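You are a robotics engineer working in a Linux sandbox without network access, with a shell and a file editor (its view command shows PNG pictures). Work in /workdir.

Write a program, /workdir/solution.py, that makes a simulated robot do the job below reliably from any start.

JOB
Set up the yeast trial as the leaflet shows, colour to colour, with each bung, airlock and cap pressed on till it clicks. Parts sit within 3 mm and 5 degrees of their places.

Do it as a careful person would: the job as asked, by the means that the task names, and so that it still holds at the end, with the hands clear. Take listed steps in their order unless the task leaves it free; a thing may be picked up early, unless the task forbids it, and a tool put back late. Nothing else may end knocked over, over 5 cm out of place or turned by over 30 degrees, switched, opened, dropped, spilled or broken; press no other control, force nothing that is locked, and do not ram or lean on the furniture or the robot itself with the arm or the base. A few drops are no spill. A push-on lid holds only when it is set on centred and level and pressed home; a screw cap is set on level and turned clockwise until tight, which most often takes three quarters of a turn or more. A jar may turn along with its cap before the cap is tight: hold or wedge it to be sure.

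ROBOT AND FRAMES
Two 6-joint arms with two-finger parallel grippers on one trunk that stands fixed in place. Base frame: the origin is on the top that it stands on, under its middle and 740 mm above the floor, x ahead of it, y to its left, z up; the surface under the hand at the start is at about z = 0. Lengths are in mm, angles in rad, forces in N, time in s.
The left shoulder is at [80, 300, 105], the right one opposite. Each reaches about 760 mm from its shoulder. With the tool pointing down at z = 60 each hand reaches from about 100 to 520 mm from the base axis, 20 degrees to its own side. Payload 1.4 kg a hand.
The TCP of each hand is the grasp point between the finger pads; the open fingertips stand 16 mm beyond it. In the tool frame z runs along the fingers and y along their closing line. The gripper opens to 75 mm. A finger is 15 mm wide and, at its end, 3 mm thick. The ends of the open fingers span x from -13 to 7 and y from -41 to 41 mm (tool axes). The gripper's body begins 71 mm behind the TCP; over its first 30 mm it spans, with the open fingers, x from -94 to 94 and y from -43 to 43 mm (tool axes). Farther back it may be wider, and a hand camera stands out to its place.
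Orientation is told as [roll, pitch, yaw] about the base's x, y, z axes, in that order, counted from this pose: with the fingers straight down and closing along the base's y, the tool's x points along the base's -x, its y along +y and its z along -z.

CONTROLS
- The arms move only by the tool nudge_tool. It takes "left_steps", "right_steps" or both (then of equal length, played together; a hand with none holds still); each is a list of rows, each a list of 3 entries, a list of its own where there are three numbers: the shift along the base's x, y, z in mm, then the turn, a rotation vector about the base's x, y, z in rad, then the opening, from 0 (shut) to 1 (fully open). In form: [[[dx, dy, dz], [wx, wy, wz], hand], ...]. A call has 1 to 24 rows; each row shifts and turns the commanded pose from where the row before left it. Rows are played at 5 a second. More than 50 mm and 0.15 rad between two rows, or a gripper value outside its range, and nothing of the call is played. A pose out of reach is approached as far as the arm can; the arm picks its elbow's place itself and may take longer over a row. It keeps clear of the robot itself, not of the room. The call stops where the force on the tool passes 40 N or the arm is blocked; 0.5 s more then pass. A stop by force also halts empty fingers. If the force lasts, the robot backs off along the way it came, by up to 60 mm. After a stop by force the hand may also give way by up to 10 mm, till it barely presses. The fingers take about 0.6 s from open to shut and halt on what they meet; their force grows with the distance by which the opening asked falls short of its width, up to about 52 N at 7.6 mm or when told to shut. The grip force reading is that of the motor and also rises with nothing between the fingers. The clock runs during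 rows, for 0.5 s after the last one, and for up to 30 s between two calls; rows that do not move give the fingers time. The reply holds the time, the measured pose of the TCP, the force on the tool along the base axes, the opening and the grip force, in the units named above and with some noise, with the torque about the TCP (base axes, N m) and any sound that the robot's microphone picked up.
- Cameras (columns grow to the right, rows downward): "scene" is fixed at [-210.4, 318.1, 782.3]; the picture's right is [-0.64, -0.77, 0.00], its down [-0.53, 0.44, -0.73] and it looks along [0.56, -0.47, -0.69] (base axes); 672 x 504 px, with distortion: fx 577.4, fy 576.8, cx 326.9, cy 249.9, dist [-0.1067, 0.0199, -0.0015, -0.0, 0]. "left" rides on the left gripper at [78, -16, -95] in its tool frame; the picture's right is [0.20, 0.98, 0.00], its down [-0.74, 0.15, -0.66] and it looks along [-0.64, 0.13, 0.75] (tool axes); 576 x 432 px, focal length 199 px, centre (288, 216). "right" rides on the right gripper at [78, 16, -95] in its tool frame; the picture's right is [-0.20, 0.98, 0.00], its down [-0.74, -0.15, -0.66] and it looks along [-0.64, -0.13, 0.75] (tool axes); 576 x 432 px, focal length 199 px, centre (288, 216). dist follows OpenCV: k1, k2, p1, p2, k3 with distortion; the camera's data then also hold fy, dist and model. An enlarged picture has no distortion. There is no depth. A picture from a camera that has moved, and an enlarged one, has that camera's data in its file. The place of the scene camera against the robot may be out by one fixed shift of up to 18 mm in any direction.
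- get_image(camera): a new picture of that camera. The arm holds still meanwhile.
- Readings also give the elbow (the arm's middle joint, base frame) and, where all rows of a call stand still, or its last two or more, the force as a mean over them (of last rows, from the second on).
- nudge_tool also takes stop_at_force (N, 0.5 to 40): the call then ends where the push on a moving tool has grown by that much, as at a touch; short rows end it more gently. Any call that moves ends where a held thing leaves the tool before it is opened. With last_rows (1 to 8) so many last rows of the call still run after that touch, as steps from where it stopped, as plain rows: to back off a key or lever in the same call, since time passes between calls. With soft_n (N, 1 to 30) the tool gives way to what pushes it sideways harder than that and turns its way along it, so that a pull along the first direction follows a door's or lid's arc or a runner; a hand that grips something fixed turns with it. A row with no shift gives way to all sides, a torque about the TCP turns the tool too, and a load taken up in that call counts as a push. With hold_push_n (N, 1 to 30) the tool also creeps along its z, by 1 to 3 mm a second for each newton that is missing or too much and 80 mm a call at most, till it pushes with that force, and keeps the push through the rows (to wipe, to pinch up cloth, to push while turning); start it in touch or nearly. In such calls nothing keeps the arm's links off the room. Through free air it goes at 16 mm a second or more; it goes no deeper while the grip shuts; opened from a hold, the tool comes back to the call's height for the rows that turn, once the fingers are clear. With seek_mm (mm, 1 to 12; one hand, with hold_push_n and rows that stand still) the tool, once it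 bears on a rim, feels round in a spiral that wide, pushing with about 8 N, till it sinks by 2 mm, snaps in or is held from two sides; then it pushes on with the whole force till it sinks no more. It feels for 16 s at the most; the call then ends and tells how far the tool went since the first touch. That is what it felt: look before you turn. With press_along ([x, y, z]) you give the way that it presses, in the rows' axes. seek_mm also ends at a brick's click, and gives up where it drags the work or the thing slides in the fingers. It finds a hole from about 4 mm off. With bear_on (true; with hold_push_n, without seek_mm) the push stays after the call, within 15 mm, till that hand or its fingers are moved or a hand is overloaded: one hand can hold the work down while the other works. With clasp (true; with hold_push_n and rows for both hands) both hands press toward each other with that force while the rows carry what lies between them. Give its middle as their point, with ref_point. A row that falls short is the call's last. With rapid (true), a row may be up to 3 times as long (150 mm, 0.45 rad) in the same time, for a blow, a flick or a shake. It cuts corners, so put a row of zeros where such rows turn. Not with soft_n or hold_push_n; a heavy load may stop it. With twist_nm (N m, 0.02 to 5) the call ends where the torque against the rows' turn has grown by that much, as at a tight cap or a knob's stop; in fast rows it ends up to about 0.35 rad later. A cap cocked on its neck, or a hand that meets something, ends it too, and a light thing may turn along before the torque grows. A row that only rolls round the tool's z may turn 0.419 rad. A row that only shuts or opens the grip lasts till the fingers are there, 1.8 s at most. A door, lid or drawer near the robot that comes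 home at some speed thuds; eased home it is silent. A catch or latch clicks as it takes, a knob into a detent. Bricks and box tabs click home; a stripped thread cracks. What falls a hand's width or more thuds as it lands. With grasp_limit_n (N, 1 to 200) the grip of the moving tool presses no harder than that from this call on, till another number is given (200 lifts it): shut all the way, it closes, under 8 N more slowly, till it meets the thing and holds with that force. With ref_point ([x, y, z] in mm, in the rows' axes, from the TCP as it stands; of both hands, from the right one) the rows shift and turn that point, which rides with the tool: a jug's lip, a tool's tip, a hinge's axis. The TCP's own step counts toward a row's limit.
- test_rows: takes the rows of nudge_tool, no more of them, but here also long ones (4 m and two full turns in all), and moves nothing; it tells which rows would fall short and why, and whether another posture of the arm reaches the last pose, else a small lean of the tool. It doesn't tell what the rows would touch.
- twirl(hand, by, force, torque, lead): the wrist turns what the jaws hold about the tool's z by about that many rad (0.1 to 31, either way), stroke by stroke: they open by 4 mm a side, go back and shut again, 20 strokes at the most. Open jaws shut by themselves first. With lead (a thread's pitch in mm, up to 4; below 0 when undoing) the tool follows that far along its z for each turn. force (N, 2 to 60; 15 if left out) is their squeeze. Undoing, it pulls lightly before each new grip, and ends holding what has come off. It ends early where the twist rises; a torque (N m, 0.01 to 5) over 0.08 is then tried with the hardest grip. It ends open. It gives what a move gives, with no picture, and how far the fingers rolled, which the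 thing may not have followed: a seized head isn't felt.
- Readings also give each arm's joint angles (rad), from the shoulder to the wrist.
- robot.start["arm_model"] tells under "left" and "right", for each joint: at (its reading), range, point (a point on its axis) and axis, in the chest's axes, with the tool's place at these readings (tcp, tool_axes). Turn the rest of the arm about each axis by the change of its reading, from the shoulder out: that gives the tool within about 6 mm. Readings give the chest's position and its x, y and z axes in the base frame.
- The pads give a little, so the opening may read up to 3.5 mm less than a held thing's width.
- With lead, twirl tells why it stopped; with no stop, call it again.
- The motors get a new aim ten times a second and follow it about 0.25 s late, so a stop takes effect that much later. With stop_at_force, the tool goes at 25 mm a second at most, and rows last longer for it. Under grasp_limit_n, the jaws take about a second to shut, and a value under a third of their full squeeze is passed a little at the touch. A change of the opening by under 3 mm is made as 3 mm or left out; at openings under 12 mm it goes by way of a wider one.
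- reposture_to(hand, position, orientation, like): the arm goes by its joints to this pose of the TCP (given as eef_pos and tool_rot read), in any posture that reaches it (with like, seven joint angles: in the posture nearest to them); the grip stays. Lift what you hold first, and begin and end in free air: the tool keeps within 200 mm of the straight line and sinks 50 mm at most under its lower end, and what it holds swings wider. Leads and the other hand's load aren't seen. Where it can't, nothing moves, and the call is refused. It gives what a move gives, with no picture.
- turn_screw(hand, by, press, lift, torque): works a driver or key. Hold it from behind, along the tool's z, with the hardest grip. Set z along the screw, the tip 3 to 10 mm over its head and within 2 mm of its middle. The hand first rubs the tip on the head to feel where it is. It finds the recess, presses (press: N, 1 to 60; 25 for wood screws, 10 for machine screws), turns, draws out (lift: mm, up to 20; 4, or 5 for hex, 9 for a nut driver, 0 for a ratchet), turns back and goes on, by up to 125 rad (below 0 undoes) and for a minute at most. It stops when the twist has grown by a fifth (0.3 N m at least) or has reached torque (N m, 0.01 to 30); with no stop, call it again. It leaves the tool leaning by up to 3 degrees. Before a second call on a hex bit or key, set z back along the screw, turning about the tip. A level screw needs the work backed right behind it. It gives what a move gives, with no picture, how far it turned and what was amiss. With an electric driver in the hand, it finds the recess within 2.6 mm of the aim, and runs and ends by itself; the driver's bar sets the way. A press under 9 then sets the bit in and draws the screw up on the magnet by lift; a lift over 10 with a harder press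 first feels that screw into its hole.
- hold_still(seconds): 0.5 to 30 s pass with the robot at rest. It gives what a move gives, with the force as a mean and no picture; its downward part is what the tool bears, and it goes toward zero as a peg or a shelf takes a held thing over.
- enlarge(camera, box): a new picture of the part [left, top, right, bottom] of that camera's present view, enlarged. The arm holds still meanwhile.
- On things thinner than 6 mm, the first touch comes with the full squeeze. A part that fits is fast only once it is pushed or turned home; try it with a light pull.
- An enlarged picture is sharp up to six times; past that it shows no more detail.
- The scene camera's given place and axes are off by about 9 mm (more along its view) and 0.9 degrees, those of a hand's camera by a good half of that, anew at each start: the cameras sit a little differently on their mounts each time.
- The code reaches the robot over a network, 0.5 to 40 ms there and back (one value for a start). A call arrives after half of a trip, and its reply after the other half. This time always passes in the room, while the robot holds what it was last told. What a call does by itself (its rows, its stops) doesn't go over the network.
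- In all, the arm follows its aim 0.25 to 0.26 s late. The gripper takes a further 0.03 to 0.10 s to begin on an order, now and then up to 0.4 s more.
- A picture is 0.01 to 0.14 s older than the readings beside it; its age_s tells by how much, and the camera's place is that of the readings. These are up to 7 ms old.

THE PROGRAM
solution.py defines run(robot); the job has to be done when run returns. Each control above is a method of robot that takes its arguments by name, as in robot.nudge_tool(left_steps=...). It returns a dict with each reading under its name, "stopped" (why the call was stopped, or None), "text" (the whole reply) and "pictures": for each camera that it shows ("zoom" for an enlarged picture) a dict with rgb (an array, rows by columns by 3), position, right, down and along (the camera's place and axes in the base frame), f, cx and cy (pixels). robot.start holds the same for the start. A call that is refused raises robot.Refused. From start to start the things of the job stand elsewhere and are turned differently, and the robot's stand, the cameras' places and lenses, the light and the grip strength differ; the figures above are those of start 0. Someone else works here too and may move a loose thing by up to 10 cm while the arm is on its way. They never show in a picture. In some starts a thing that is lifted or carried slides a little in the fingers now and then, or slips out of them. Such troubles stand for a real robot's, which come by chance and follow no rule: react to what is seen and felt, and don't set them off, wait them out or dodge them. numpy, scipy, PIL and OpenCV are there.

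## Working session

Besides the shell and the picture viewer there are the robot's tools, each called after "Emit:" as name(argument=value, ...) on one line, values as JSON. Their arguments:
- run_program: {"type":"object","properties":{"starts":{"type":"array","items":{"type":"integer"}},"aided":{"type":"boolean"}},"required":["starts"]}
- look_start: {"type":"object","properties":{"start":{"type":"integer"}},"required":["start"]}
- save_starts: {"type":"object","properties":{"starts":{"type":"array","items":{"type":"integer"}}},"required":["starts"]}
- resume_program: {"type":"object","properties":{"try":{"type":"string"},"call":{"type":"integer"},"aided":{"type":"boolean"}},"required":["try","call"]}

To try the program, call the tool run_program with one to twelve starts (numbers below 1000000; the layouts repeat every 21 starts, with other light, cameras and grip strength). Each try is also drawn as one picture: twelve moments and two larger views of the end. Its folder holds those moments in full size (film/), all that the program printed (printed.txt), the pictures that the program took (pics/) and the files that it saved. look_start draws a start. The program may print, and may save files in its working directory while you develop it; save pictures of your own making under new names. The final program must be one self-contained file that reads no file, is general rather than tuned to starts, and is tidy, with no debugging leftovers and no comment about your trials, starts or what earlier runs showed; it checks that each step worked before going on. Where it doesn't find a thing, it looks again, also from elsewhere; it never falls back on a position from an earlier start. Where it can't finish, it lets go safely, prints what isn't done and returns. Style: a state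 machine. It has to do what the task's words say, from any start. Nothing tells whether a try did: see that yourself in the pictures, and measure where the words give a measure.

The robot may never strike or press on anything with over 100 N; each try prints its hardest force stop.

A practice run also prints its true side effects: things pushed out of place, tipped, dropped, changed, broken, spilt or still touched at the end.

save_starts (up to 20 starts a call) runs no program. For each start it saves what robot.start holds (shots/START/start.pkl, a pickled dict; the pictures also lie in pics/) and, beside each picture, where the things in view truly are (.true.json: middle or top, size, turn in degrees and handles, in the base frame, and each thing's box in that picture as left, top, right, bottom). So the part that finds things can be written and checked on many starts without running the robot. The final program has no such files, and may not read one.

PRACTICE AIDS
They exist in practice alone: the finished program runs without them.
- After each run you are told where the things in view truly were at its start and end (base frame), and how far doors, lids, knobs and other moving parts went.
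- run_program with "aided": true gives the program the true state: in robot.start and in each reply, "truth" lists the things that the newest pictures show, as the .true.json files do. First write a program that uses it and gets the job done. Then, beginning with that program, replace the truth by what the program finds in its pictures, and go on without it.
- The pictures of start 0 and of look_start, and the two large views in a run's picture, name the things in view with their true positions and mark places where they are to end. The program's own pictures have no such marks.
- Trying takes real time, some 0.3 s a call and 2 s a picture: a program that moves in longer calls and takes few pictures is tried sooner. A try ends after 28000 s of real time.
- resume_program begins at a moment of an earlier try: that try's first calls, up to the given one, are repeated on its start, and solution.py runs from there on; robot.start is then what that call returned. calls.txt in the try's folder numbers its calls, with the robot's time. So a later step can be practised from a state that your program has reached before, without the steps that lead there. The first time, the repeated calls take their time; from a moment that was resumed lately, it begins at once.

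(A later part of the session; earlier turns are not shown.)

```bash
cd /workdir; ./lg 025 236 440 'XXX' 210
```

```text
[239 339s]    measure yellow bung 0.94 1.0 [333.7 321.8  14. ] lean 0.2 d [1.1 1.1 0.1] T0:[320.0, 320.0, 14.0] tilt 0 yaw 117.0
[241 340s]    measure yellow bung 0.92 1.0 [333.2 321.7  14.4] lean 0.1 d [-0.5 -0.1  0.4] T0:[320.0, 320.0, 14.0] tilt 0 yaw 117.0
[241 340s] GRIP yellow bung
[242 342s]    settle [-0.1  1.4  0.4] [ 0.  -0.1  0. ] 0 [-0.1  1.4  0.4  0.  -0.1  0. ]
[243 344s]    grip 34.6 7.9 [ 1.4 -0.8  0.2]
[243 344s] LIFT yellow bung
[245 346s]    measure yellow bung 0.76 1.0 [329.2 313.6  65.1] lean 0.3 d [-0.1 -0.1  0.2] T0:[316.0, 312.0, 64.0] tilt 0 yaw 117.0
[245 346s] CARRY yellow bung
[245 346s]    stance 1.82 [-43.   16.5  -7.6  52.8   0.4  -3.7]
[247 352s] LINE_UP yellow bung
[248 352s]    measure yellow bung 0.76 1.0 [381.3   1.1 174.8] lean 0.3 d [-1.  -1.1  0.3] T0:[369.0, 2.0, 174.0] tilt 1 yaw 18.0
[250 355s]    measure yellow bottle 0.61 0.71 [380.3   1.7  73.4] lean 0.2 d [-0.9 -0.5  2.3] T0:[368.0, 2.0, 72.0] tilt 0 yaw -137.0
[250 355s]    line [ 1.4 -1.1 19.6] 0.13 T0:[369.0, 1.0, 156.0] tilt 0 yaw 17.0 T0:[368.0, 2.0, 72.0] tilt 0 yaw -137.0
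[252 358s]    measure yellow bung 0.92 1.0 [378.6   3.6 154.9] lean 0.2 d [-0.5  0.3 -0.1] T0:[366.0, 4.0, 154.0] tilt 0 yaw 16.0
[253 358s]    measure yellow bottle 0.61 0.71 [380.2   1.4  73.5] lean 0.3 d [-0.1 -0.4  0.1] T0:[368.0, 2.0, 72.0] tilt 0 yaw -137.0
[253 358s]    line [-1.5  2.  17.4] 0.33 T0:[366.0, 4.0, 154.0] tilt 0 yaw 16.0 T0:[368.0, 2.0, 72.0] tilt 0 yaw -137.0
[255 361s]    measure yellow bung 0.93 1.0 [379.3   1.1 156.9] lean 0.3 d [ 0.3 -0.1  0. ] T0:[367.0, 1.0, 156.0] tilt 0 yaw 16.0
[256 361s]    measure yellow bottle 0.61 0.75 [380.5   1.6  73.2] lean 0.2 d [ 0.3  0.3 -0.3] T0:[368.0, 2.0, 72.0] tilt 0 yaw -137.0
[256 361s]    line [-1.  -0.6 19.7] 0.26 T0:[367.0, 1.0, 156.0] tilt 0 yaw 16.0 T0:[368.0, 2.0, 72.0] tilt 0 yaw -137.0
[258 364s]    measure yellow bung 0.92 1.0 [380.4   2.6 153.8] lean 0.3 d [ 0. -0. -0.] T0:[368.0, 3.0, 153.0] tilt 0 yaw 16.0
[259 364s]    measure yellow bottle 0.61 0.73 [380.5   1.4  73.5] lean 0.3 d [-0.  -0.3  0.3] T0:[368.0, 2.0, 72.0] tilt 0 yaw -137.0
[259 364s]    line [ 0.1  1.  16.3] 0.38 T0:[368.0, 3.0, 153.0] tilt 0 yaw 16.0 T0:[368.0, 2.0, 72.0] tilt 0 yaw -137.0
[259 364s] INSERT yellow bung
[260 365s]    in 9 [0.7 0.7 0.9] [ 0.2 -0.3  0. ] F [ 1.9 -2.7  1.5] w 36.8 T0:[368.0, 2.0, 146.0] tilt 0 yaw 16.0 T0:[368.0, 2.0, 72.0] tilt 0 yaw -137.0
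[260 365s] PUSH yellow bung
[261 367s]    in 3.0 [0.6 0.6 0.2] [ 0.1 -0.3  0.1] F [ 1.7 -2.8  1.1] w 36.8 T0:[368.0, 2.0, 140.0] tilt 1 yaw 16.0 T0:[368.0, 2.0, 72.0] tilt 0 yaw -137.0
[262 367s]    push 7.1 off [-1.4  0.1 -3.8] [ 0.2  0.3 -0.2] F [ 1.7 -1.4  0.9] w 36.8 T0:[367.0, 3.0, 136.0] tilt 0 yaw 16.0 T0:[368.0, 2.0, 72.0] tilt 0 yaw -137.0
[263 368s]    push 8.6 off [-0.3 -0.  -5. ] [-0.   0.  -0.2] F [-3.1  2.3  6. ] w 36.8 T0:[368.0, 2.0, 136.0] tilt 0 yaw 16.0 T0:[369.0, 2.0, 72.0] tilt 0 yaw -137.0
[264 369s]    push 12.0 off [ 0.3 -0.7 -5.8] [-0.1 -0.1 -0.2] F [-3.3  3.   9.4] w 36.8 T0:[368.0, 2.0, 136.0] tilt 0 yaw 16.0 T0:[369.0, 1.0, 72.0] tilt 0 yaw -137.0
[265 370s]    push 15.4 off [ 1.5 -1.1 -6.5] [-0.6 -0.3 -0.1] F [-1.5  0.5 14.3] w 36.8 T0:[370.0, 1.0, 136.0] tilt 1 yaw 17.0 T0:[370.0, 1.0, 72.0] tilt 1 yaw -137.0
[266 370s]    push 20.3 off [  1.4  -1.5 -11.8] [-0.4  0.1 -0.5] F [ 0.1 -0.8  8.5] w 36.4 T0:[369.0, 1.0, 136.0] tilt 0 yaw 22.0 T0:[369.0, 0.0, 72.0] tilt 0 yaw -135.0
[267 371s]    push 21.8 off [  0.4  -1.  -20.4] [-0.2  0.4 -0.6] F [ 0.4 -1.5 10.6] w 35.0 T0:[368.0, 1.0, 136.0] tilt 0 yaw 26.0 T0:[369.0, 0.0, 72.0] tilt 0 yaw -135.0
[268 372s] RELEASE yellow bung
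[270 374s] CHECK yellow bung
[271 374s]    measure yellow bung 0.88 1.0 [380.6   1.2 136.7] lean 0.1 d [ 0.2 -0.4 -3.9] T0:[368.0, 1.0, 136.0] tilt 0 yaw 26.0
[272 374s]    measure yellow bottle 0.62 0.75 [380.1   1.1  73.7] lean 0.2 d [-0.4 -0.2  0.2] T0:[369.0, 0.0, 72.0] tilt 0 yaw -135.0
[272 374s]    check [ 0.4  0.2 -1. ] -1.03 False False
[272 374s] CHOOSE yellow bung
[272 374s]    move yellow bung left refit 0.0 tilt 50.0 [-46.8   1.5  18.7  23.2  12.1 -12.3]
[272 374s] APPROACH yellow bung
[275 378s]    measure yellow bung 0.92 1.0 [381.2   1.  136.5] lean 0.2 d [ 0.6 -0.2 -0.1] T0:[368.0, 1.0, 136.0] tilt 0 yaw 26.0
[277 379s]    measure yellow bung 0.86 1.0 [381.1   0.5 136.5] lean 0.1 d [-0.1 -0.5  0. ] T0:[368.0, 1.0, 136.0] tilt 0 yaw 26.0
[277 379s] GRIP yellow bung
[278 381s]    settle [ 0.2 -0.8 -0.1] [ 0.3  0.  -0.1] 0 [ 0.2 -0.8 -0.1  0.3  0.  -0.1]
[279 384s]    grip 36.8 10.7 [-0.7  0.3  0.6]
[279 384s] LOOSEN yellow bung
[281 385s]    measure yellow bottle 0.52 0.88 [379.9   0.2  73.3] lean 0.2 d [-0.2 -0.8 -7.6] T0:[369.0, 0.0, 72.0] tilt 0 yaw -135.0
[282 386s] LINE_UP yellow bung
[283 386s]    measure yellow bung 0.99 1.0 [379.8   2.8 165.7] lean 0.3 d [-0.2  0.2  0.1] T0:[367.0, 2.0, 165.0] tilt 0 yaw 26.0
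[285 388s]    measure yellow bottle 0.59 0.85 [380.6   0.7  72.6] lean 0.2 d [ 0.6 -0.4 -1.1] T0:[369.0, 0.0, 72.0] tilt 0 yaw -135.0
[285 388s]    line [-1.4 -1.1 20.9] 0.6 T0:[367.0, -1.0, 157.0] tilt 0 yaw 26.0 T0:[369.0, 0.0, 72.0] tilt 0 yaw -135.0
[287 391s]    measure yellow bung 0.98 1.0 [379.1   0.4 152.9] lean 0.5 d [-0.1 -0.4  0. ] T0:[367.0, 0.0, 152.0] tilt 0 yaw 26.0
[288 391s]    measure yellow bottle 0.6 0.88 [380.6   0.7  73.2] lean 0.2 d [0.  0.  0.5] T0:[369.0, 0.0, 72.0] tilt 0 yaw -135.0
[288 391s]    line [-1.5 -0.4 15.7] 0.7 T0:[367.0, 0.0, 152.0] tilt 0 yaw 26.0 T0:[369.0, 0.0, 72.0] tilt 0 yaw -135.0
[290 394s]    measure yellow bung 0.97 1.0 [380.7   2.  155.6] lean 0.7 d [-0.3  0.3 -0. ] T0:[368.0, 2.0, 155.0] tilt 1 yaw 26.0
[291 394s]    measure yellow bottle 0.59 0.85 [380.4   0.5  73. ] lean 0.2 d [-0.2 -0.3 -0.2] T0:[369.0, 0.0, 72.0] tilt 0 yaw -135.0
[291 394s]    line [ 0.3  1.4 18.6] 0.9 T0:[369.0, 2.0, 155.0] tilt 1 yaw 26.0 T0:[369.0, 0.0, 72.0] tilt 0 yaw -135.0
[293 396s]    measure yellow bung 0.98 1.0 [379.5  -0.3 155.2] lean 0.7 d [0.1 0.1 0.1] T0:[367.0, 0.0, 155.0] tilt 1 yaw 26.0
[294 396s]    measure yellow bottle 0.58 0.88 [380.5   0.7  72.9] lean 0.2 d [ 0.   0.3 -0.1] T0:[369.0, 0.0, 72.0] tilt 0 yaw -135.0
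[294 396s]    line [-1.1 -1.1 18.3] 0.82 T0:[367.0, -1.0, 155.0] tilt 1 yaw 26.0 T0:[369.0, 0.0, 72.0] tilt 0 yaw -135.0
[296 399s]    measure yellow bung 0.98 1.0 [380.2   0.4 155.3] lean 0.7 d [ 0.1 -0.1 -0.1] T0:[368.0, 0.0, 154.0] tilt 1 yaw 26.0
[297 399s]    measure yellow bottle 0.58 0.85 [380.4   0.8  73.1] lean 0.2 d [-0.1  0.1  0.2] T0:[369.0, 0.0, 72.0] tilt 0 yaw -135.0
[297 399s]    line [-0.3 -0.5 18.1] 0.8 T0:[368.0, 0.0, 155.0] tilt 1 yaw 26.0 T0:[369.0, 0.0, 72.0] tilt 0 yaw -135.0
[297 399s] INSERT yellow bung
[298 401s]    in 9 [ 0.4 -0.4  1.8] [0.4 0.5 0.1] F [-0.8  0.3  0. ] w 36.8 T0:[369.0, 1.0, 147.0] tilt 0 yaw 26.0 T0:[369.0, 0.0, 72.0] tilt 0 yaw -135.0
[298 401s] PUSH yellow bung
[299 402s]    in 3.0 [1.1 0.1 0.9] [0.3 0.4 0.1] F [-0.3  0.4  0.8] w 36.8 T0:[369.0, 1.0, 141.0] tilt 0 yaw 26.0 T0:[369.0, 0.0, 72.0] tilt 0 yaw -135.0
[300 403s]    push 6.8 off [-1.   0.7 -4.8] [ 0.1  0.2 -0.2] F [-0.6 -0.5  3.4] w 36.8 T0:[368.0, 1.0, 136.0] tilt 1 yaw 26.0 T0:[369.0, 0.0, 72.0] tilt 0 yaw -135.0
[301 404s]    push 9.4 off [ 1.8 -1.2 -5.4] [-0.3 -0.6 -0.1] F [-1.8  1.   7.5] w 36.8 T0:[371.0, 0.0, 137.0] tilt 1 yaw 26.0 T0:[370.0, 0.0, 73.0] tilt 2 yaw -135.0
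[302 404s]    push 13.5 off [ 4.3 -3.9 -6.1] [-0.9 -1.6 -0.1] F [-1.2  0.  10.7] w 36.8 T0:[375.0, -2.0, 137.0] tilt 3 yaw 27.0 T0:[372.0, -1.0, 73.0] tilt 3 yaw -134.0
[303 406s]    push 16.7 off [ 4.8 -3.2 -6.9] [-1.3 -2.1 -0.1] F [-1.7 -0.2  7.7] w 36.8 T0:[375.0, -2.0, 137.0] tilt 3 yaw 27.0 T0:[372.0, -1.0, 73.0] tilt 3 yaw -134.0
[304 407s]    push 18.2 off [ 2.5 -1.5 -8.4] [-1.1 -2.  -0.3] F [-0.2  0.1  8.4] w 36.8 T0:[372.0, -1.0, 137.0] tilt 2 yaw 28.0 T0:[370.0, -1.0, 73.0] tilt 2 yaw -133.0
[305 409s]    push 19.7 off [ 1.7  1.1 -9.6] [-1.2 -1.9 -0.2] F [-1.7 -0.4 10.3] w 36.8 T0:[370.0, 0.0, 136.0] tilt 1 yaw 29.0 T0:[369.0, -1.0, 72.0] tilt 1 yaw -133.0
[306 409s] SOUND heard: snap
[306 410s]    push 21.2 off [ -1.9   1.1 -15.8] [-0.8 -1.2 -0.4] F [ 0.2 -0.5  5.2] w 36.0 T0:[368.0, 1.0, 137.0] tilt 1 yaw 43.0 T0:[368.0, 1.0, 72.0] tilt 1 yaw -137.0
[307 411s] RELEASE yellow bung
[309 413s] CHECK yellow bung
[310 413s]    measure yellow bung 0.91 1.0 [380.4   0.5 137.3] lean 0.7 d [-0.1 -0.6  0.2] T0:[368.0, 0.0, 136.0] tilt 1 yaw 43.0
[311 413s]    measure yellow bottle 0.66 0.52 [380.    0.2  72.8] lean 0.2 d [-0.2 -0.6 -0.3] T0:[368.0, 0.0, 72.0] tilt 0 yaw -137.0
[311 413s]    check [0.3 0.2 0.5] 0.51 True True
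[311 413s] CHOOSE yellow bung
[311 413s]    move red bung left seat 2.37 tilt 40.0 [ -3.9  20.5  15.8  44.7 -38.8  70.9]
[311 413s] APPROACH red bung
[314 418s]    measure red bung 0.88 1.0 [436.2 195.8  14.3] lean 0.2 d [ 0.4 -0.9  0.4] T0:[423.0, 197.0, 14.0] tilt 0 yaw -18.0
[316 419s]    measure red bung 0.9 1.0 [436.7 195.2  14.3] lean 0.1 d [ 0.4 -0.6 -0. ] T0:[423.0, 197.0, 14.0] tilt 0 yaw -18.0
[316 419s] GRIP red bung
[317 421s]    settle [-1.  -0.4  0.2] [ 0.2  0.5 -0.2] 0 [-1.  -0.4  0.2  0.2  0.5 -0.2]
[318 423s]    grip 32.5 11.7 [-1.2  0.   0.5]
[318 423s] LIFT red bung
[320 425s]    measure red bung 0.75 1.0 [434.6 211.   64.2] lean 0.5 d [1.8 1.1 0.4] T0:[421.0, 212.0, 63.0] tilt 0 yaw -14.0
[320 425s] CARRY red bung
[320 425s]    stance 1.72 [-33.4  -4.5  20.2  36.2   2.7  -4. ]
[321 430s] LINE_UP red bung
[322 430s]    measure red bung 0.78 1.0 [380.3  98.7 175.4] lean 0.7 d [-0.7  0.7  0.1] T0:[368.0, 98.0, 175.0] tilt 1 yaw 35.0
[324 432s]    measure red bottle 0.56 0.73 [381.1  96.6  72.5] lean 0.1 d [0.5 0.7 1.5] T0:[369.0, 96.0, 72.0] tilt 0 yaw 173.0
[324 432s]    line [-1.  -2.6 20.2] 0.27 T0:[367.0, 94.0, 156.0] tilt 0 yaw 37.0 T0:[369.0, 96.0, 72.0] tilt 0 yaw 173.0
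[326 435s]    measure red bung 0.9 1.0 [380.3  95.5 152.2] lean 0.2 d [ 0.  -0.4  0. ] T0:[368.0, 96.0, 151.0] tilt 0 yaw 37.0
[327 435s]    measure red bottle 0.54 0.75 [381.   96.2  72.9] lean 0.3 d [ 0.1 -0.5  0.3] T0:[369.0, 96.0, 72.0] tilt 0 yaw 173.0
[327 435s]    line [-0.6 -0.7 15.3] 0.44 T0:[368.0, 95.0, 151.0] tilt 0 yaw 37.0 T0:[369.0, 96.0, 72.0] tilt 0 yaw 173.0
[329 438s]    measure red bung 0.93 1.0 [380.9  96.4 155.8] lean 0.2 d [-0.4  0.3  0.2] T0:[368.0, 96.0, 155.0] tilt 0 yaw 37.0
[330 438s]    measure red bottle 0.56 0.75 [381.1  96.5  73.2] lean 0.2 d [0.  0.2 0.3] T0:[369.0, 96.0, 72.0] tilt 0 yaw 173.0
[330 438s]    line [-0.1 -0.2 18.6] 0.44 T0:[368.0, 96.0, 155.0] tilt 0 yaw 37.0 T0:[369.0, 96.0, 72.0] tilt 0 yaw 173.0
[330 438s] INSERT red bung
[331 440s]    in 9 [0.1 0.  0.5] [-0.   0.3  0.2] F [ 0.3 -0.6  1.7] w 35.3 T0:[369.0, 97.0, 146.0] tilt 0 yaw 37.0 T0:[369.0, 96.0, 72.0] tilt 0 yaw 173.0
[331 440s] PUSH red bung
[332 441s]    in 3.0 [ 0.5  0.4 -0.5] [-0.   0.4  0.2] F [ 1.1 -0.6  1.7] w 35.3 T0:[369.0, 97.0, 139.0] tilt 0 yaw 37.0 T0:[369.0, 96.0, 72.0] tilt 0 yaw 173.0
[333 442s]    push 7.7 off [ 0.1 -0.3 -1.6] [-0.   0.1 -0.1] F [-0.4  0.1  5.1] w 35.3 T0:[370.0, 96.0, 138.0] tilt 0 yaw 37.0 T0:[369.0, 96.0, 72.0] tilt 0 yaw 173.0
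[334 443s]    push 11.1 off [ 2.4 -2.9 -2. ] [-0.9 -0.8 -0.3] F [-0.3  0.7  7.9] w 35.3 T0:[372.0, 93.0, 138.0] tilt 2 yaw 37.0 T0:[370.0, 94.0, 73.0] tilt 2 yaw 173.0
[335 444s]    push 13.9 off [ 3.  -3.  -2.3] [-1.4 -0.9 -0.5] F [-0.4 -0.6  9.7] w 35.3 T0:[373.0, 92.0, 138.0] tilt 2 yaw 37.0 T0:[371.0, 94.0, 73.0] tilt 3 yaw 173.0
[336 445s]    push 15.7 off [ 2.2 -2.5 -2.6] [-1.7 -1.2 -0.5] F [0.7 0.  8.4] w 35.3 T0:[372.0, 93.0, 138.0] tilt 2 yaw 37.0 T0:[370.0, 94.0, 73.0] tilt 2 yaw 174.0
[337 446s]    push 17.2 off [ 2.3 -2.  -3.2] [-1.9 -1.2 -0.5] F [-2.   0.3  9. ] w 35.0 T0:[372.0, 93.0, 138.0] tilt 2 yaw 37.0 T0:[370.0, 94.0, 73.0] tilt 2 yaw 174.0
[338 448s]    push 18.7 off [ 1.2 -1.4 -3.3] [-1.9 -1.1 -0.5] F [-2.2  1.8 10.3] w 35.0 T0:[370.0, 93.0, 138.0] tilt 2 yaw 38.0 T0:[369.0, 94.0, 73.0] tilt 1 yaw 174.0
[339 449s]    push 20.2 off [ 2.  -1.7 -3.8] [-2.3 -1.6 -0.4] F [-1.6  0.  11.5] w 35.0 T0:[371.0, 92.0, 138.0] tilt 2 yaw 38.0 T0:[370.0, 94.0, 73.0] tilt 2 yaw 174.0
[340 450s]    push 21.7 off [ 1.2 -1.2 -4. ] [-2.2 -1.5 -0.4] F [-2.5 -0.2 11.4] w 35.0 T0:[370.0, 93.0, 138.0] tilt 3 yaw 38.0 T0:[369.0, 94.0, 73.0] tilt 1 yaw 175.0
[341 452s]    push 23.2 off [ 0.3 -0.9 -4.3] [-2.4 -1.4 -0.5] F [-2.   1.  12.1] w 35.0 T0:[370.0, 93.0, 138.0] tilt 3 yaw 38.0 T0:[369.0, 94.0, 72.0] tilt 1 yaw 175.0
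[342 453s]    push 24.7 off [ 1.2 -1.3 -4.9] [-2.7 -1.5 -0.5] F [-3.   0.8 12.6] w 35.0 T0:[371.0, 92.0, 138.0] tilt 3 yaw 38.0 T0:[370.0, 94.0, 73.0] tilt 2 yaw 175.0
[343 455s]    push 26.2 off [ 0.9 -0.3 -5.2] [-2.8 -1.6 -0.3] F [-1.8  0.6 13. ] w 35.0 T0:[371.0, 92.0, 138.0] tilt 3 yaw 38.0 T0:[369.0, 94.0, 73.0] tilt 1 yaw 175.0
[344 456s]    push 27.7 off [ 1.5 -1.6 -5.4] [-3.2 -1.8 -0.4] F [-1.5  0.9 14.8] w 35.0 T0:[372.0, 91.0, 138.0] tilt 3 yaw 39.0 T0:[370.0, 93.0, 73.0] tilt 2 yaw 176.0
[345 457s] RELEASE red bung
[347 460s] CHECK red bung
[348 460s]    measure red bung 0.9 1.0 [380.   94.2 136.7] lean 0.2 d [-0.9 -2.3 -3.5] T0:[369.0, 95.0, 136.0] tilt 0 yaw 39.0
[349 460s]    measure red bottle 0.6 0.79 [380.   94.2  73.1] lean 0.1 d [-1.2 -2.2 -0.1] T0:[369.0, 95.0, 72.0] tilt 0 yaw 176.0
[349 460s]    check [ 0.1 -0.  -0.4] -0.41 False False
[349 460s] CHOOSE red bung
[349 460s]    move red bung left refit 0.0 tilt 40.0 [-31.   -4.2  18.9  37.9  -5.5   4.9]
[349 460s] APPROACH red bung
[352 463s]    measure red bung 0.86 1.0 [381.8  95.  136. ] lean 0.0 d [ 1.9  0.7 -0.7] T0:[369.0, 95.0, 136.0] tilt 0 yaw 39.0
[354 464s]    measure red bung 0.88 1.0 [381.5  94.6 136.3] lean 0.2 d [-0.4 -0.4  0.4] T0:[369.0, 95.0, 136.0] tilt 0 yaw 39.0
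[354 464s] GRIP red bung
[358 474s]    settle [-0.6 -2.3  1.1] [-0.2  0.1 -0.4] 3 [-1.4 -0.2  0.1 -0.4  0.1 -0.8]
[359 475s]    grip 36.4 12.7 [ 0.2 -0.4  0.6]
[359 475s] LOOSEN red bung
[361 477s]    measure red bottle 0.57 0.73 [380.8  95.2  72.8] lean 0.1 d [ 0.8  0.9 -6.5] T0:[369.0, 95.0, 72.0] tilt 0 yaw 176.0
[362 479s] LINE_UP red bung
[363 479s]    measure red bung 0.89 1.0 [379.9  95.1 168. ] lean 0.5 d [0.3 1.1 0.3] T0:[368.0, 95.0, 167.0] tilt 1 yaw 38.0
[365 480s]    measure red bottle 0.58 0.73 [381.2  95.2  72.3] lean 0.1 d [ 1.1  0.9 -0.7] T0:[369.0, 95.0, 72.0] tilt 0 yaw 176.0
[365 480s]    line [-1.5 -1.5 20.6] 0.42 T0:[367.0, 94.0, 156.0] tilt 0 yaw 38.0 T0:[369.0, 95.0, 72.0] tilt 0 yaw 176.0
[367 483s]    measure red bung 0.88 1.0 [379.9  94.5 152.1] lean 1.4 d [ 0.5 -0.3 -0. ] T0:[368.0, 95.0, 151.0] tilt 1 yaw 37.0
[368 483s]    measure red bottle 0.56 0.75 [381.2  94.5  73. ] lean 0.3 d [ 0.2 -0.8  0.6] T0:[369.0, 95.0, 72.0] tilt 0 yaw 176.0
[368 483s]    line [-1.4  0.1 15.1] 1.67 T0:[368.0, 95.0, 151.0] tilt 1 yaw 37.0 T0:[369.0, 95.0, 72.0] tilt 0 yaw 176.0
[370 486s]    measure red bung 0.88 1.0 [381.7  95.2 156.1] lean 0.3 d [ 0.2 -0.1 -0.2] T0:[369.0, 95.0, 155.0] tilt 0 yaw 37.0
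[371 486s]    measure red bottle 0.55 0.75 [381.2  94.9  73. ] lean 0.3 d [-0.   0.4  0.1] T0:[369.0, 95.0, 72.0] tilt 0 yaw 176.0
[371 486s]    line [ 0.7 -0.  19.1] 0.21 T0:[370.0, 95.0, 155.0] tilt 0 yaw 37.0 T0:[369.0, 95.0, 72.0] tilt 0 yaw 176.0
[371 486s] INSERT red bung
[372 488s]    in 9 [ 1.3  0.7 -0.6] [ 0.  -0.3  0.1] F [ 2.7 -1.5  1.2] w 36.0 T0:[370.0, 96.0, 145.0] tilt 0 yaw 37.0 T0:[369.0, 95.0, 72.0] tilt 0 yaw 176.0
[372 488s] PUSH red bung
[373 489s]    in 3.0 [ 1.4 -0.2  0.3] [-0.1 -0.3  0.1] F [ 1.1 -0.8  1.4] w 36.0 T0:[370.0, 96.0, 140.0] tilt 0 yaw 37.0 T0:[369.0, 95.0, 72.0] tilt 0 yaw 176.0
[374 490s]    push 7.4 off [-0.6  1.5 -3.5] [0.2 0.5 0. ] F [ 0.6 -0.1  1.2] w 36.0 T0:[369.0, 96.0, 137.0] tilt 0 yaw 37.0 T0:[369.0, 95.0, 72.0] tilt 0 yaw 176.0
[375 491s]    push 8.9 off [ 0.8  0.7 -4.7] [0.1 0.3 0. ] F [-2.   1.3  7.3] w 36.0 T0:[370.0, 95.0, 136.0] tilt 1 yaw 36.0 T0:[370.0, 95.0, 72.0] tilt 1 yaw 176.0
[376 491s]    push 13.3 off [ 3.3 -2.2 -4.9] [-0.7 -0.6 -0.1] F [-0.9  0.  10.4] w 36.0 T0:[373.0, 92.0, 137.0] tilt 2 yaw 35.0 T0:[371.0, 93.0, 73.0] tilt 2 yaw 175.0
[377 492s]    push 16.4 off [ 4.9 -1.7 -5.6] [-0.9 -1.4  0.2] F [0.6 0.3 8.8] w 35.7 T0:[374.0, 92.0, 137.0] tilt 3 yaw 34.0 T0:[372.0, 94.0, 73.0] tilt 3 yaw 174.0
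[378 494s]    push 17.9 off [  1.9   0.1 -10.8] [-0.4 -0.6  0.1] F [0.4 0.1 3.3] w 35.0 T0:[371.0, 96.0, 136.0] tilt 0 yaw 30.0 T0:[371.0, 96.0, 72.0] tilt 0 yaw 171.0
[379 495s]    push 19.4 off [  1.7  -0.2 -13.3] [-0.7 -1.1  0.1] F [1.4 0.7 9.8] w 35.0 T0:[371.0, 96.0, 136.0] tilt 0 yaw 30.0 T0:[371.0, 96.0, 72.0] tilt 0 yaw 171.0
[380 496s]    push 20.9 off [  1.7  -0.9 -15.8] [-0.5 -1.6  0.2] F [1.8 0.4 7.8] w 35.0 T0:[371.0, 96.0, 136.0] tilt 0 yaw 30.0 T0:[371.0, 96.0, 72.0] tilt 0 yaw 171.0
[381 497s]    push 22.4 off [  1.7  -0.6 -17.8] [-0.6 -1.9  0.2] F [2.9 0.1 9.3] w 35.0 T0:[371.0, 96.0, 136.0] tilt 0 yaw 30.0 T0:[371.0, 96.0, 72.0] tilt 0 yaw 171.0
[382 499s]    push 23.9 off [  1.5   0.4 -22.3] [-0.5 -1.6  0.2] F [ 0.4 -0.6  5.6] w 35.0 T0:[370.0, 96.0, 136.0] tilt 0 yaw 30.0 T0:[371.0, 96.0, 72.0] tilt 0 yaw 171.0
[383 500s] RELEASE red bung
[385 502s] CHECK red bung
[386 502s]    measure red bung 0.91 1.0 [382.7  96.1 136.7] lean 0.0 d [ 1.6  0.9 -3.3] T0:[371.0, 96.0, 136.0] tilt 0 yaw 30.0
[387 502s]    measure red bottle 0.58 0.83 [382.5  96.2  72.8] lean 0.4 d [ 1.2  1.1 -0.2] T0:[371.0, 96.0, 72.0] tilt 0 yaw 171.0
[387 502s]    check [ 0.5 -0.2 -0. ] -0.02 False False
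[387 502s] CHOOSE red bung
[387 502s]    move red bung left refit 0.0 tilt 40.0 [-30.4  -4.   18.8  37.7  -5.9   5.3]
[387 502s] APPROACH red bung
[390 505s]    measure red bung 0.87 1.0 [383.   94.7 136.3] lean 0.1 d [ 0.3 -1.3 -0.4] T0:[371.0, 96.0, 136.0] tilt 0 yaw 30.0
[392 506s]    measure red bung 0.89 1.0 [383.3  95.5 136.5] lean 0.1 d [0.2 0.8 0.2] T0:[371.0, 96.0, 136.0] tilt 0 yaw 30.0
[392 506s] GRIP red bung
[395 513s]    settle [-2.  -0.4  0.7] [ 0.1  0.1 -0.1] 2 [ 0.7  0.9  0.7 -0.   0.2 -0.3]
[396 515s]    grip 34.6 19.6 [ 0.4 -0.1  1.3]
[396 515s] LOOSEN red bung
[398 516s]    measure red bottle 0.53 0.81 [382.1  95.6  73. ] lean 0.3 d [-0.5 -0.4 -6. ] T0:[371.0, 96.0, 72.0] tilt 0 yaw 171.0
[399 518s] LINE_UP red bung
[400 518s]    measure red bung 0.88 1.0 [381.1  96.4 166.4] lean 0.6 d [-0.3  0.   0.3] T0:[369.0, 96.0, 166.0] tilt 1 yaw 30.0
[402 520s]    measure red bottle 0.57 0.81 [382.7  95.9  72.5] lean 0.3 d [ 0.1 -0.2 -0.2] T0:[371.0, 96.0, 72.0] tilt 0 yaw 171.0
[402 520s]    line [-2.   0.9 20.8] 0.52 T0:[369.0, 98.0, 157.0] tilt 0 yaw 30.0 T0:[371.0, 96.0, 72.0] tilt 0 yaw 171.0
[404 522s]    measure red bung 0.86 1.0 [384.   96.5 153.6] lean 0.8 d [0.1 0.1 0.2] T0:[372.0, 97.0, 153.0] tilt 1 yaw 30.0
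[405 522s]    measure red bottle 0.56 0.79 [382.6  95.9  73.1] lean 0.4 d [ 0.  -0.1  0.6] T0:[371.0, 96.0, 72.0] tilt 0 yaw 171.0
[405 522s]    line [ 1.2  0.1 16.5] 0.61 T0:[372.0, 97.0, 153.0] tilt 1 yaw 30.0 T0:[371.0, 96.0, 72.0] tilt 0 yaw 171.0
[407 525s]    measure red bung 0.86 1.0 [382.1  96.  153.9] lean 0.9 d [-0.1  0.3 -0.4] T0:[370.0, 96.0, 153.0] tilt 1 yaw 30.0
[408 525s]    measure red bottle 0.57 0.81 [382.6  96.1  73. ] lean 0.4 d [-0.   0.1 -0.1] T0:[371.0, 96.0, 72.0] tilt 0 yaw 171.0
[408 525s]    line [-0.8 -0.5 16.8] 0.86 T0:[370.0, 96.0, 153.0] tilt 1 yaw 30.0 T0:[371.0, 96.0, 72.0] tilt 0 yaw 171.0
[410 528s]    measure red bung 0.87 1.0 [384.   97.9 156.1] lean 0.7 d [ 0.3 -0.1  0.3] T0:[372.0, 98.0, 155.0] tilt 1 yaw 30.0
[411 528s]    measure red bottle 0.57 0.79 [382.7  96.1  73. ] lean 0.3 d [ 0.2  0.1 -0.1] T0:[371.0, 96.0, 72.0] tilt 0 yaw 171.0
[411 528s]    line [ 1.2  1.4 19.1] 0.55 T0:[372.0, 98.0, 155.0] tilt 1 yaw 30.0 T0:[371.0, 96.0, 72.0] tilt 0 yaw 171.0
[413 531s]    measure red bung 0.87 1.0 [382.5  96.3 155. ] lean 0.7 d [-0.1 -0.1 -0. ] T0:[370.0, 96.0, 154.0] tilt 1 yaw 30.0
[414 531s]    measure red bottle 0.57 0.79 [382.6  96.1  73. ] lean 0.4 d [-0.2 -0.2  0. ] T0:[371.0, 96.0, 72.0] tilt 0 yaw 171.0
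[414 531s]    line [-0.3 -0.2 18. ] 0.53 T0:[371.0, 96.0, 154.0] tilt 1 yaw 30.0 T0:[371.0, 96.0, 72.0] tilt 0 yaw 171.0
[414 531s] INSERT red bung
[415 533s]    in 9 [-0.2  0.1 -0.1] [-0.   0.4  0. ] F [ 1.1 -1.5  1. ] w 35.0 T0:[370.0, 97.0, 145.0] tilt 1 yaw 30.0 T0:[371.0, 96.0, 72.0] tilt 0 yaw 171.0
[415 533s] PUSH red bung
[416 534s]    in 3.0 [0.1 0.2 0.5] [-0.   0.5  0.1] F [ 0.5 -2.   0.7] w 35.0 T0:[370.0, 97.0, 140.0] tilt 1 yaw 30.0 T0:[371.0, 96.0, 72.0] tilt 0 yaw 171.0
[417 535s]    push 6.7 off [-0.5  0.2 -2.5] [ 0.2  0.2 -0. ] F [-0.1 -0.7  0.5] w 35.0 T0:[370.0, 97.0, 138.0] tilt 1 yaw 30.0 T0:[371.0, 96.0, 72.0] tilt 0 yaw 171.0
[418 535s]    push 8.2 off [-0.  -0.  -4.3] [ 0.1  0.1 -0. ] F [-0.2 -0.7  5.5] w 35.0 T0:[371.0, 96.0, 136.0] tilt 1 yaw 30.0 T0:[371.0, 96.0, 72.0] tilt 0 yaw 171.0
[419 536s]    push 11.5 off [ 2.2 -1.7 -5. ] [-0.3 -0.5 -0.1] F [-1.6  0.7  9.8] w 35.0 T0:[373.0, 95.0, 137.0] tilt 1 yaw 30.0 T0:[372.0, 96.0, 73.0] tilt 1 yaw 171.0
[420 537s]    push 15.8 off [ 2.4 -1.7 -5.5] [-0.5 -1.  -0.1] F [-1.6  0.8 10.5] w 35.0 T0:[373.0, 95.0, 137.0] tilt 2 yaw 29.0 T0:[372.0, 95.0, 73.0] tilt 2 yaw 171.0
[421 538s]    push 17.3 off [ 2.6 -1.7 -5.8] [-0.6 -1.1 -0.1] F [-4.3  2.6 10.8] w 35.0 T0:[374.0, 95.0, 137.0] tilt 2 yaw 29.0 T0:[372.0, 95.0, 73.0] tilt 2 yaw 171.0
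[422 539s]    push 18.8 off [ 2.8 -1.4 -6.9] [-0.9 -1.3 -0.1] F [-1.3  0.2 11.5] w 35.0 T0:[374.0, 95.0, 137.0] tilt 2 yaw 29.0 T0:[372.0, 96.0, 73.0] tilt 2 yaw 171.0
[423 540s]    push 20.3 off [ 2.  -2.3 -7.8] [-1.1 -1.7 -0.4] F [-1.5  1.  10.8] w 35.0 T0:[374.0, 95.0, 137.0] tilt 1 yaw 29.0 T0:[372.0, 96.0, 73.0] tilt 1 yaw 171.0
[424 542s]    push 21.8 off [  1.7  -0.8 -10.2] [-1.1 -1.7 -0.2] F [-1.4  0.7 10.1] w 35.0 T0:[372.0, 96.0, 136.0] tilt 1 yaw 29.0 T0:[371.0, 96.0, 72.0] tilt 1 yaw 171.0
[425 543s]    push 23.3 off [  0.5  -1.1 -14.2] [-1.  -1.6 -0.3] F [ 3.5 -1.7  7.2] w 35.0 T0:[372.0, 96.0, 136.0] tilt 0 yaw 29.0 T0:[371.0, 96.0, 72.0] tilt 0 yaw 171.0
[426 544s]    push 24.8 off [  1.   -0.8 -17.2] [-1.2 -1.8 -0.3] F [ 0.8 -1.6 10.9] w 35.0 T0:[372.0, 96.0, 136.0] tilt 0 yaw 29.0 T0:[371.0, 96.0, 72.0] tilt 0 yaw 171.0
[427 546s]    push 26.3 off [  1.3  -0.4 -21.3] [-1.2 -1.7 -0.3] F [ 0.5 -0.3  7.6] w 35.0 T0:[372.0, 96.0, 136.0] tilt 0 yaw 29.0 T0:[371.0, 96.0, 72.0] tilt 0 yaw 171.0
[428 546s] RELEASE red bung
[430 549s] CHECK red bung
[431 549s]    measure red bung 0.86 1.0 [383.6  96.2 136.5] lean 0.2 d [ 0.9 -0.2 -3.5] T0:[372.0, 96.0, 136.0] tilt 0 yaw 29.0
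[432 549s]    measure red bottle 0.61 0.79 [383.   96.3  72.9] lean 0.4 d [ 0.5  0.2 -0. ] T0:[371.0, 96.0, 72.0] tilt 0 yaw 171.0
[432 549s]    check [ 0.7 -0.  -0.4] -0.43 False False
[432 549s] CHOOSE red bung
[432 549s]    move red bung left refit 0.0 tilt 40.0 [-32.8  -3.9  18.7  37.6   1.9  -4.1]
[432 549s] APPROACH red bung
[435 552s]    measure red bung 0.86 1.0 [384.4  96.2 136.6] lean 0.1 d [ 0.9 -0.1  0.1] T0:[372.0, 96.0, 136.0] tilt 0 yaw 29.0
[437 554s]    measure red bung 0.87 1.0 [384.8  96.  136.5] lean 0.1 d [ 0.4 -0.2 -0.1] T0:[372.0, 96.0, 136.0] tilt 0 yaw 29.0
[437 554s] GRIP red bung
[439 558s]    settle [ 0.2 -0.8 -1.4] [ 0.1  0.2 -0.4] 1 [ 1.1 -0.6  0.5  0.3  0.4 -0.3]
[440 560s]    grip 36.8 10.2 [ 0.1 -0.1  0.7]
[440 560s] LOOSEN red bung
```

```bash
cd /workdir && ./lg 025 440 2000 'measure|settle| line |push |LINE_UP|INSERT|PUSH|RELEASE|CHECK|APPROACH|GRIP|CHOOSE|CARRY|LIFT|stance' 180
```

```text
[440 560s]    grip 36.8 10.2 [ 0.1 -0.1  0.7]
[440 560s] LOOSEN red bung
[453 572s]    in 9 [0.2 0.2 0.9] [-0.9  0.5  0. ] F [ 2.  -1.7  2. ] w 36.8 T0:[371.0, 97.0, 146.0] tilt 1 yaw 29.0 T0:[371.0, 96.0, 72.0] tilt 0 yaw 171.0
[454 573s]    in 3.0 [0.6 0.2 1.1] [-0.9  0.5  0. ] F [ 0.7 -0.8  1.4] w 36.8 T0:[371.0, 97.0, 140.0] tilt 1 yaw 29.0 T0:[371.0, 96.0, 72.0] tilt 0 yaw 171.0
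[466 583s]    check [1.4 0.3 0. ] 0.03 False False
[466 583s]    move red bung left refit 0.0 tilt 40.0 [-35.8  -2.8  17.4  38.9  10.  -14. ]
[473 592s]    grip 36.8 11.2 [-0.4 -0.4  1. ]
[473 592s] LOOSEN red bung
[486 604s]    in 9 [ 0.7  0.7 -0. ] [-0.5  0.4  0.1] F [ 1.3 -0.8  1.6] w 36.8 T0:[371.0, 95.0, 146.0] tilt 1 yaw 39.0 T0:[371.0, 94.0, 72.0] tilt 0 yaw 176.0
[487 605s]    in 3.0 [0.7 0.5 1. ] [-0.6  0.4  0.1] F [ 1.2 -1.8  0.5] w 36.8 T0:[371.0, 95.0, 140.0] tilt 1 yaw 39.0 T0:[371.0, 94.0, 72.0] tilt 0 yaw 176.0
[498 613s]    check [ 0.7  0.9 -0.4] -0.38 False False
[498 613s]    move red bung right refit 0.0 tilt 50.0 [53.8 15.8  1.6 23.9 -9.6 11.7]
[510 639s]    grip 37.4 6.0 [ 0.4 -0.1  1.4]
[510 639s] LOOSEN red bung
[541 670s]    in 9 [5.3 5.1 3.5] [ 1.8 -1.1  0.1] F [1.8 1.9 3.5] w 36.8 T0:[395.0, 108.0, 148.0] tilt 16 yaw 54.0 T0:[371.0, 94.0, 72.0] tilt 0 yaw 176.0
[542 672s]    in 3.0 [6.3 8.1 3.5] [ 2.3 -1.6  0. ] F [0.5 1.3 3.7] w 35.3 T0:[396.0, 109.0, 145.0] tilt 30 yaw 65.0 T0:[370.0, 94.0, 72.0] tilt 1 yaw 176.0
[547 675s] SOUND heard: thud
[550 677s]    check [2.6 0.3 3.2] 3.15 False False
[550 677s] SEARCH red bung
[559 701s] red True [('bung', 564.0, 222.0, 12.0, 0.48)]
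[559 701s] red False [('bung', 557.0, 224.0, 18.0, 0.75)]
[559 701s]    found red bung [559.7 220.9  18.8] lean 97.9 T0:[548.0, 220.0, 18.0] tilt 90 yaw 51.0
[559 701s]    move blue bung left seat 2.45 tilt 40.0 [ 36.6 -17.9  54.6  53.  -39.6  84.4]
[567 715s]    grip 34.6 5.6 [0.1 0.5 0.3]
[590 744s]    in 9 [ 0.6  0.  -2.4] [0.8 0.5 0.1] F [ 2.1 -3.3  1.4] w 35.7 T0:[369.0, -96.0, 143.0] tilt 1 yaw 58.0 T0:[369.0, -96.0, 72.0] tilt 0 yaw 32.0
[591 745s]    in 3.0 [ 0.5 -0.1  0.4] [0.8 0.4 0.1] F [ 2.1 -2.5  0.6] w 35.7 T0:[369.0, -96.0, 140.0] tilt 1 yaw 58.0 T0:[369.0, -96.0, 72.0] tilt 0 yaw 32.0
[605 756s]    check [ 0.4 -0.4 -0.6] -0.57 False False
[605 756s]    move blue bung left refit 0.0 tilt 50.0 [-48.7  16.3   1.5  24.5  -8.8   5.4]
[612 764s]    grip 36.8 13.0 [ 0.4 -0.2  1.6]
[612 764s] LOOSEN blue bung
[628 779s]    in 9 [ 0.1 -0.   2.2] [ 0.1 -0.8  0.1] F [ 1.2 -1.   0.6] w 36.4 T0:[369.0, -96.0, 148.0] tilt 1 yaw 64.0 T0:[369.0, -96.0, 72.0] tilt 0 yaw 32.0
[629 781s]    in 3.0 [0.7 0.3 1. ] [ 0.1 -0.8  0.1] F [ 0.1 -0.4  1.3] w 36.4 T0:[369.0, -95.0, 141.0] tilt 1 yaw 64.0 T0:[369.0, -96.0, 72.0] tilt 0 yaw 32.0
[640 790s]    check [ 0.1 -0.2  0. ] 0.01 False False
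[640 790s]    move blue bung left refit 0.0 tilt 50.0 [-48.2  16.3   1.6  24.2  -9.4   6. ]
[650 806s]    grip 35.0 10.4 [-0.7  0.4  0.3]
[650 806s] LOOSEN blue bung
[660 816s]    in 9 [ 0.3 -0.5  0.1] [ 0.5  0.4 -0.1] F [ 1.5 -1.2  1.1] w 35.0 T0:[371.0, -95.0, 145.0] tilt 1 yaw 53.0 T0:[371.0, -95.0, 72.0] tilt 0 yaw 27.0
[661 817s]    in 3.0 [ 1.2 -0.1  1.2] [0.4 0.3 0. ] F [ 0.1 -0.5  1.3] w 35.0 T0:[371.0, -95.0, 141.0] tilt 0 yaw 53.0 T0:[371.0, -95.0, 72.0] tilt 0 yaw 27.0
[673 828s]    check [ 0.9 -0.6 -0.3] -0.27 False False
[673 828s]    move blue bung left refit 0.0 tilt 50.0 [-48.5  16.5   1.3  24.5  -9.1   5.7]
[680 836s]    grip 35.0 10.1 [0.2 0.3 0.8]
[680 836s] LOOSEN blue bung
[690 845s]    in 9 [ 0.5 -0.5  1.2] [-0.3 -0.4  0. ] F [ 0.1 -1.1  0.6] w 35.0 T0:[370.0, -96.0, 147.0] tilt 1 yaw 53.0 T0:[370.0, -96.0, 72.0] tilt 0 yaw 35.0
[691 847s]    in 3.0 [-0.1  0.2 -0.8] [-0.3 -0.4  0.1] F [ 0.5 -0.5  0.8] w 35.0 T0:[370.0, -95.0, 139.0] tilt 1 yaw 53.0 T0:[370.0, -96.0, 72.0] tilt 0 yaw 35.0
[702 857s]    check [ 0.9 -0.2 -0.3] -0.32 False False
[702 857s]    move blue bung left refit 0.0 tilt 50.0 [-51.   16.    2.   23.7   0.6  -2.4]
[709 865s]    grip 36.8 10.9 [-1.1  0.5  0.3]
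[709 865s] LOOSEN blue bung
[728 886s]    in 9 [-0.9 -0.4  1.9] [ 0.2 -0.7 -0.2] F [ 2.2 -3.3  2. ] w 35.0 T0:[370.0, -94.0, 147.0] tilt 1 yaw 63.0 T0:[372.0, -93.0, 72.0] tilt 0 yaw 47.0
[729 887s]    in 3.0 [ 0.8 -3.3  5. ] [-0.8 -1.3 -0.2] F [ 1.  -1.9  6.8] w 35.0 T0:[371.0, -97.0, 146.0] tilt 1 yaw 63.0 T0:[372.0, -96.0, 73.0] tilt 2 yaw 50.0
[739 894s]    check [0.6 0.3 4.9] 4.94 False False
[739 894s]    move blue bung right press 0.0 tilt 50.03 [ 33.8 -13.3  27.4  26.9  -2.7   5.4]
[746 908s] PRESS blue bung
[767 936s]    check [ 0.2 -0.1  4.9] 4.9 False False
[767 936s]    move blue bung right refit 0.0 tilt 50.0 [33.3 -8.4 23.5 31.7 -1.6  5. ]
[774 945s]    grip 36.4 10.7 [-1.  -0.4 -0.2]
[774 945s] LOOSEN blue bung
[778 949s]    in 3.0 [ 6.1 -1.2  3.8] [-2.7  4.  -0.7] F [-1.3 -0.7  3.2] w 36.4 T0:[375.0, -95.0, 143.0] tilt 2 yaw 60.0 T0:[372.0, -95.0, 73.0] tilt 2 yaw 60.0
[795 969s]    check [0.1 0.2 5.5] 5.49 False False
[795 969s]    move blue bung right press 0.0 tilt 54.77 [ 34.1 -13.3  27.4  26.9  -2.9   5.6]
[800 974s] PRESS blue bung
[821 1001s]    check [ 0.4 -0.3  6.1] 6.12 False False
[821 1001s]    move blue bung right press 0.0 tilt 55.83 [ 34.2 -13.4  27.4  27.   -3.    5.7]
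[826 1005s] PRESS blue bung
[846 1030s]    check [ 0.  -0.2  5.5] 5.49 False False
[846 1030s]    move red bung left seat 3.21 tilt -60.0 [ -2.2  34.2  -2.9  32.8 -26.6  37.4]
[857 1054s]    grip 33.6 5.0 [-1.1  0.1  0.4]
[871 1075s]    in 9 [0.5 1.7 1.4] [-0.6 -0.8  0.2] F [-0.8 -0.4  0.7] w 35.0 T0:[370.0, 96.0, 145.0] tilt 1 yaw -38.0 T0:[369.0, 94.0, 72.0] tilt 0 yaw 177.0
[872 1076s]    in 3.0 [1.3 1.  0.5] [-0.5 -1.   0.2] F [-1.   0.3  1.5] w 35.0 T0:[371.0, 95.0, 138.0] tilt 1 yaw -38.0 T0:[370.0, 95.0, 72.0] tilt 0 yaw 177.0
[889 1092s]    check [ 0.5  1.  -1.3] -1.31 False False
[889 1092s]    move red bung right refit 0.0 tilt 50.0 [ 54.5  15.8   1.7  24.  -11.2  13.1]
[899 1114s]    grip 36.4 10.3 [-0.7 -0.4  0.9]
[899 1114s] LOOSEN red bung
[927 1142s]    in 9 [-1.6 -0.5 -0.6] [ 0.2 -0.1  0. ] F [0.5 1.4 1.5] w 36.4 T0:[373.0, 96.0, 143.0] tilt 3 yaw -37.0 T0:[371.0, 95.0, 72.0] tilt 1 yaw 178.0
[928 1143s]    in 3.0 [-1.9 -1.   0.2] [ 0.1 -0.  -0.1] F [1.5 1.2 1.1] w 36.4 T0:[373.0, 95.0, 138.0] tilt 3 yaw -37.0 T0:[371.0, 95.0, 72.0] tilt 1 yaw 178.0
[942 1158s]    check [-0.1  0.2 -0.2] -0.15 False False
[942 1158s]    move red bung right refit 0.0 tilt 50.0 [51.6 14.9  3.  22.7 -1.4  4.4]
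[949 1166s]    grip 36.4 12.5 [-0.2 -0.2  0.6]
[949 1166s] LOOSEN red bung
[979 1194s] TROUBLE the red bung cannot be lined up
[979 1194s] RECOVER red bung
[982 1199s] SET_DOWN red bung
[988 1205s]    move yellow airlock right seat 1.97 tilt 90.0 [-7.6 -3.9 42.8 52.7 -0.3  2.5]
[995 1215s]    grip 32.9 40.4 [-1.4  0.5  0.4]
[1015 1241s]    in 8 [0.9 0.3 1.2] [ 0.4 -0.4 -0.1] F [-0.3 -0.9  1.7] w 32.9 T0:[368.0, 1.0, 179.0] tilt 0 yaw -170.0 T0:[368.0, 0.0, 136.0] tilt 1 yaw 43.0
[1016 1242s]    in 2.5 [ 0.7 -0.3 -0.1] [ 0.5 -0.5 -0. ] F [0.5 0.4 2. ] w 32.9 T0:[367.0, 0.0, 172.0] tilt 0 yaw -170.0 T0:[368.0, 0.0, 136.0] tilt 0 yaw 43.0
[1027 1250s] SOUND heard: snap
[1032 1255s]    check [-0.5  3.   0.5] 0.53 True True
[1032 1255s]    move yellow cap right seat 3.06 tilt 40.0 [ 10.5  45.4 -22.5  67.9  40.2 -86.9]
[1043 1279s]    grip 39.9 10.3 [-0.9 -0.2  0.3]
[1057 1297s]    in 8 [-0.5  0.5  0.3] [0.2 0.2 0.1] F [1.4 1.3 1.4] w 39.9 T0:[367.0, 0.0, 220.0] tilt 1 yaw 165.0 T0:[368.0, 0.0, 170.0] tilt 0 yaw -171.0
[1058 1298s]    in 2.5 [-0.1  0.4  0.6] [0.3 0.  0. ] F [2.  2.1 1.9] w 39.9 T0:[368.0, 0.0, 215.0] tilt 1 yaw 165.0 T0:[368.0, 0.0, 170.0] tilt 0 yaw -171.0
[1064 1304s] SOUND heard: snap
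[1069 1308s]    check [ 0.4 -0.2  1. ] 0.96 True True
[1069 1308s] FINISH yellow cap
```

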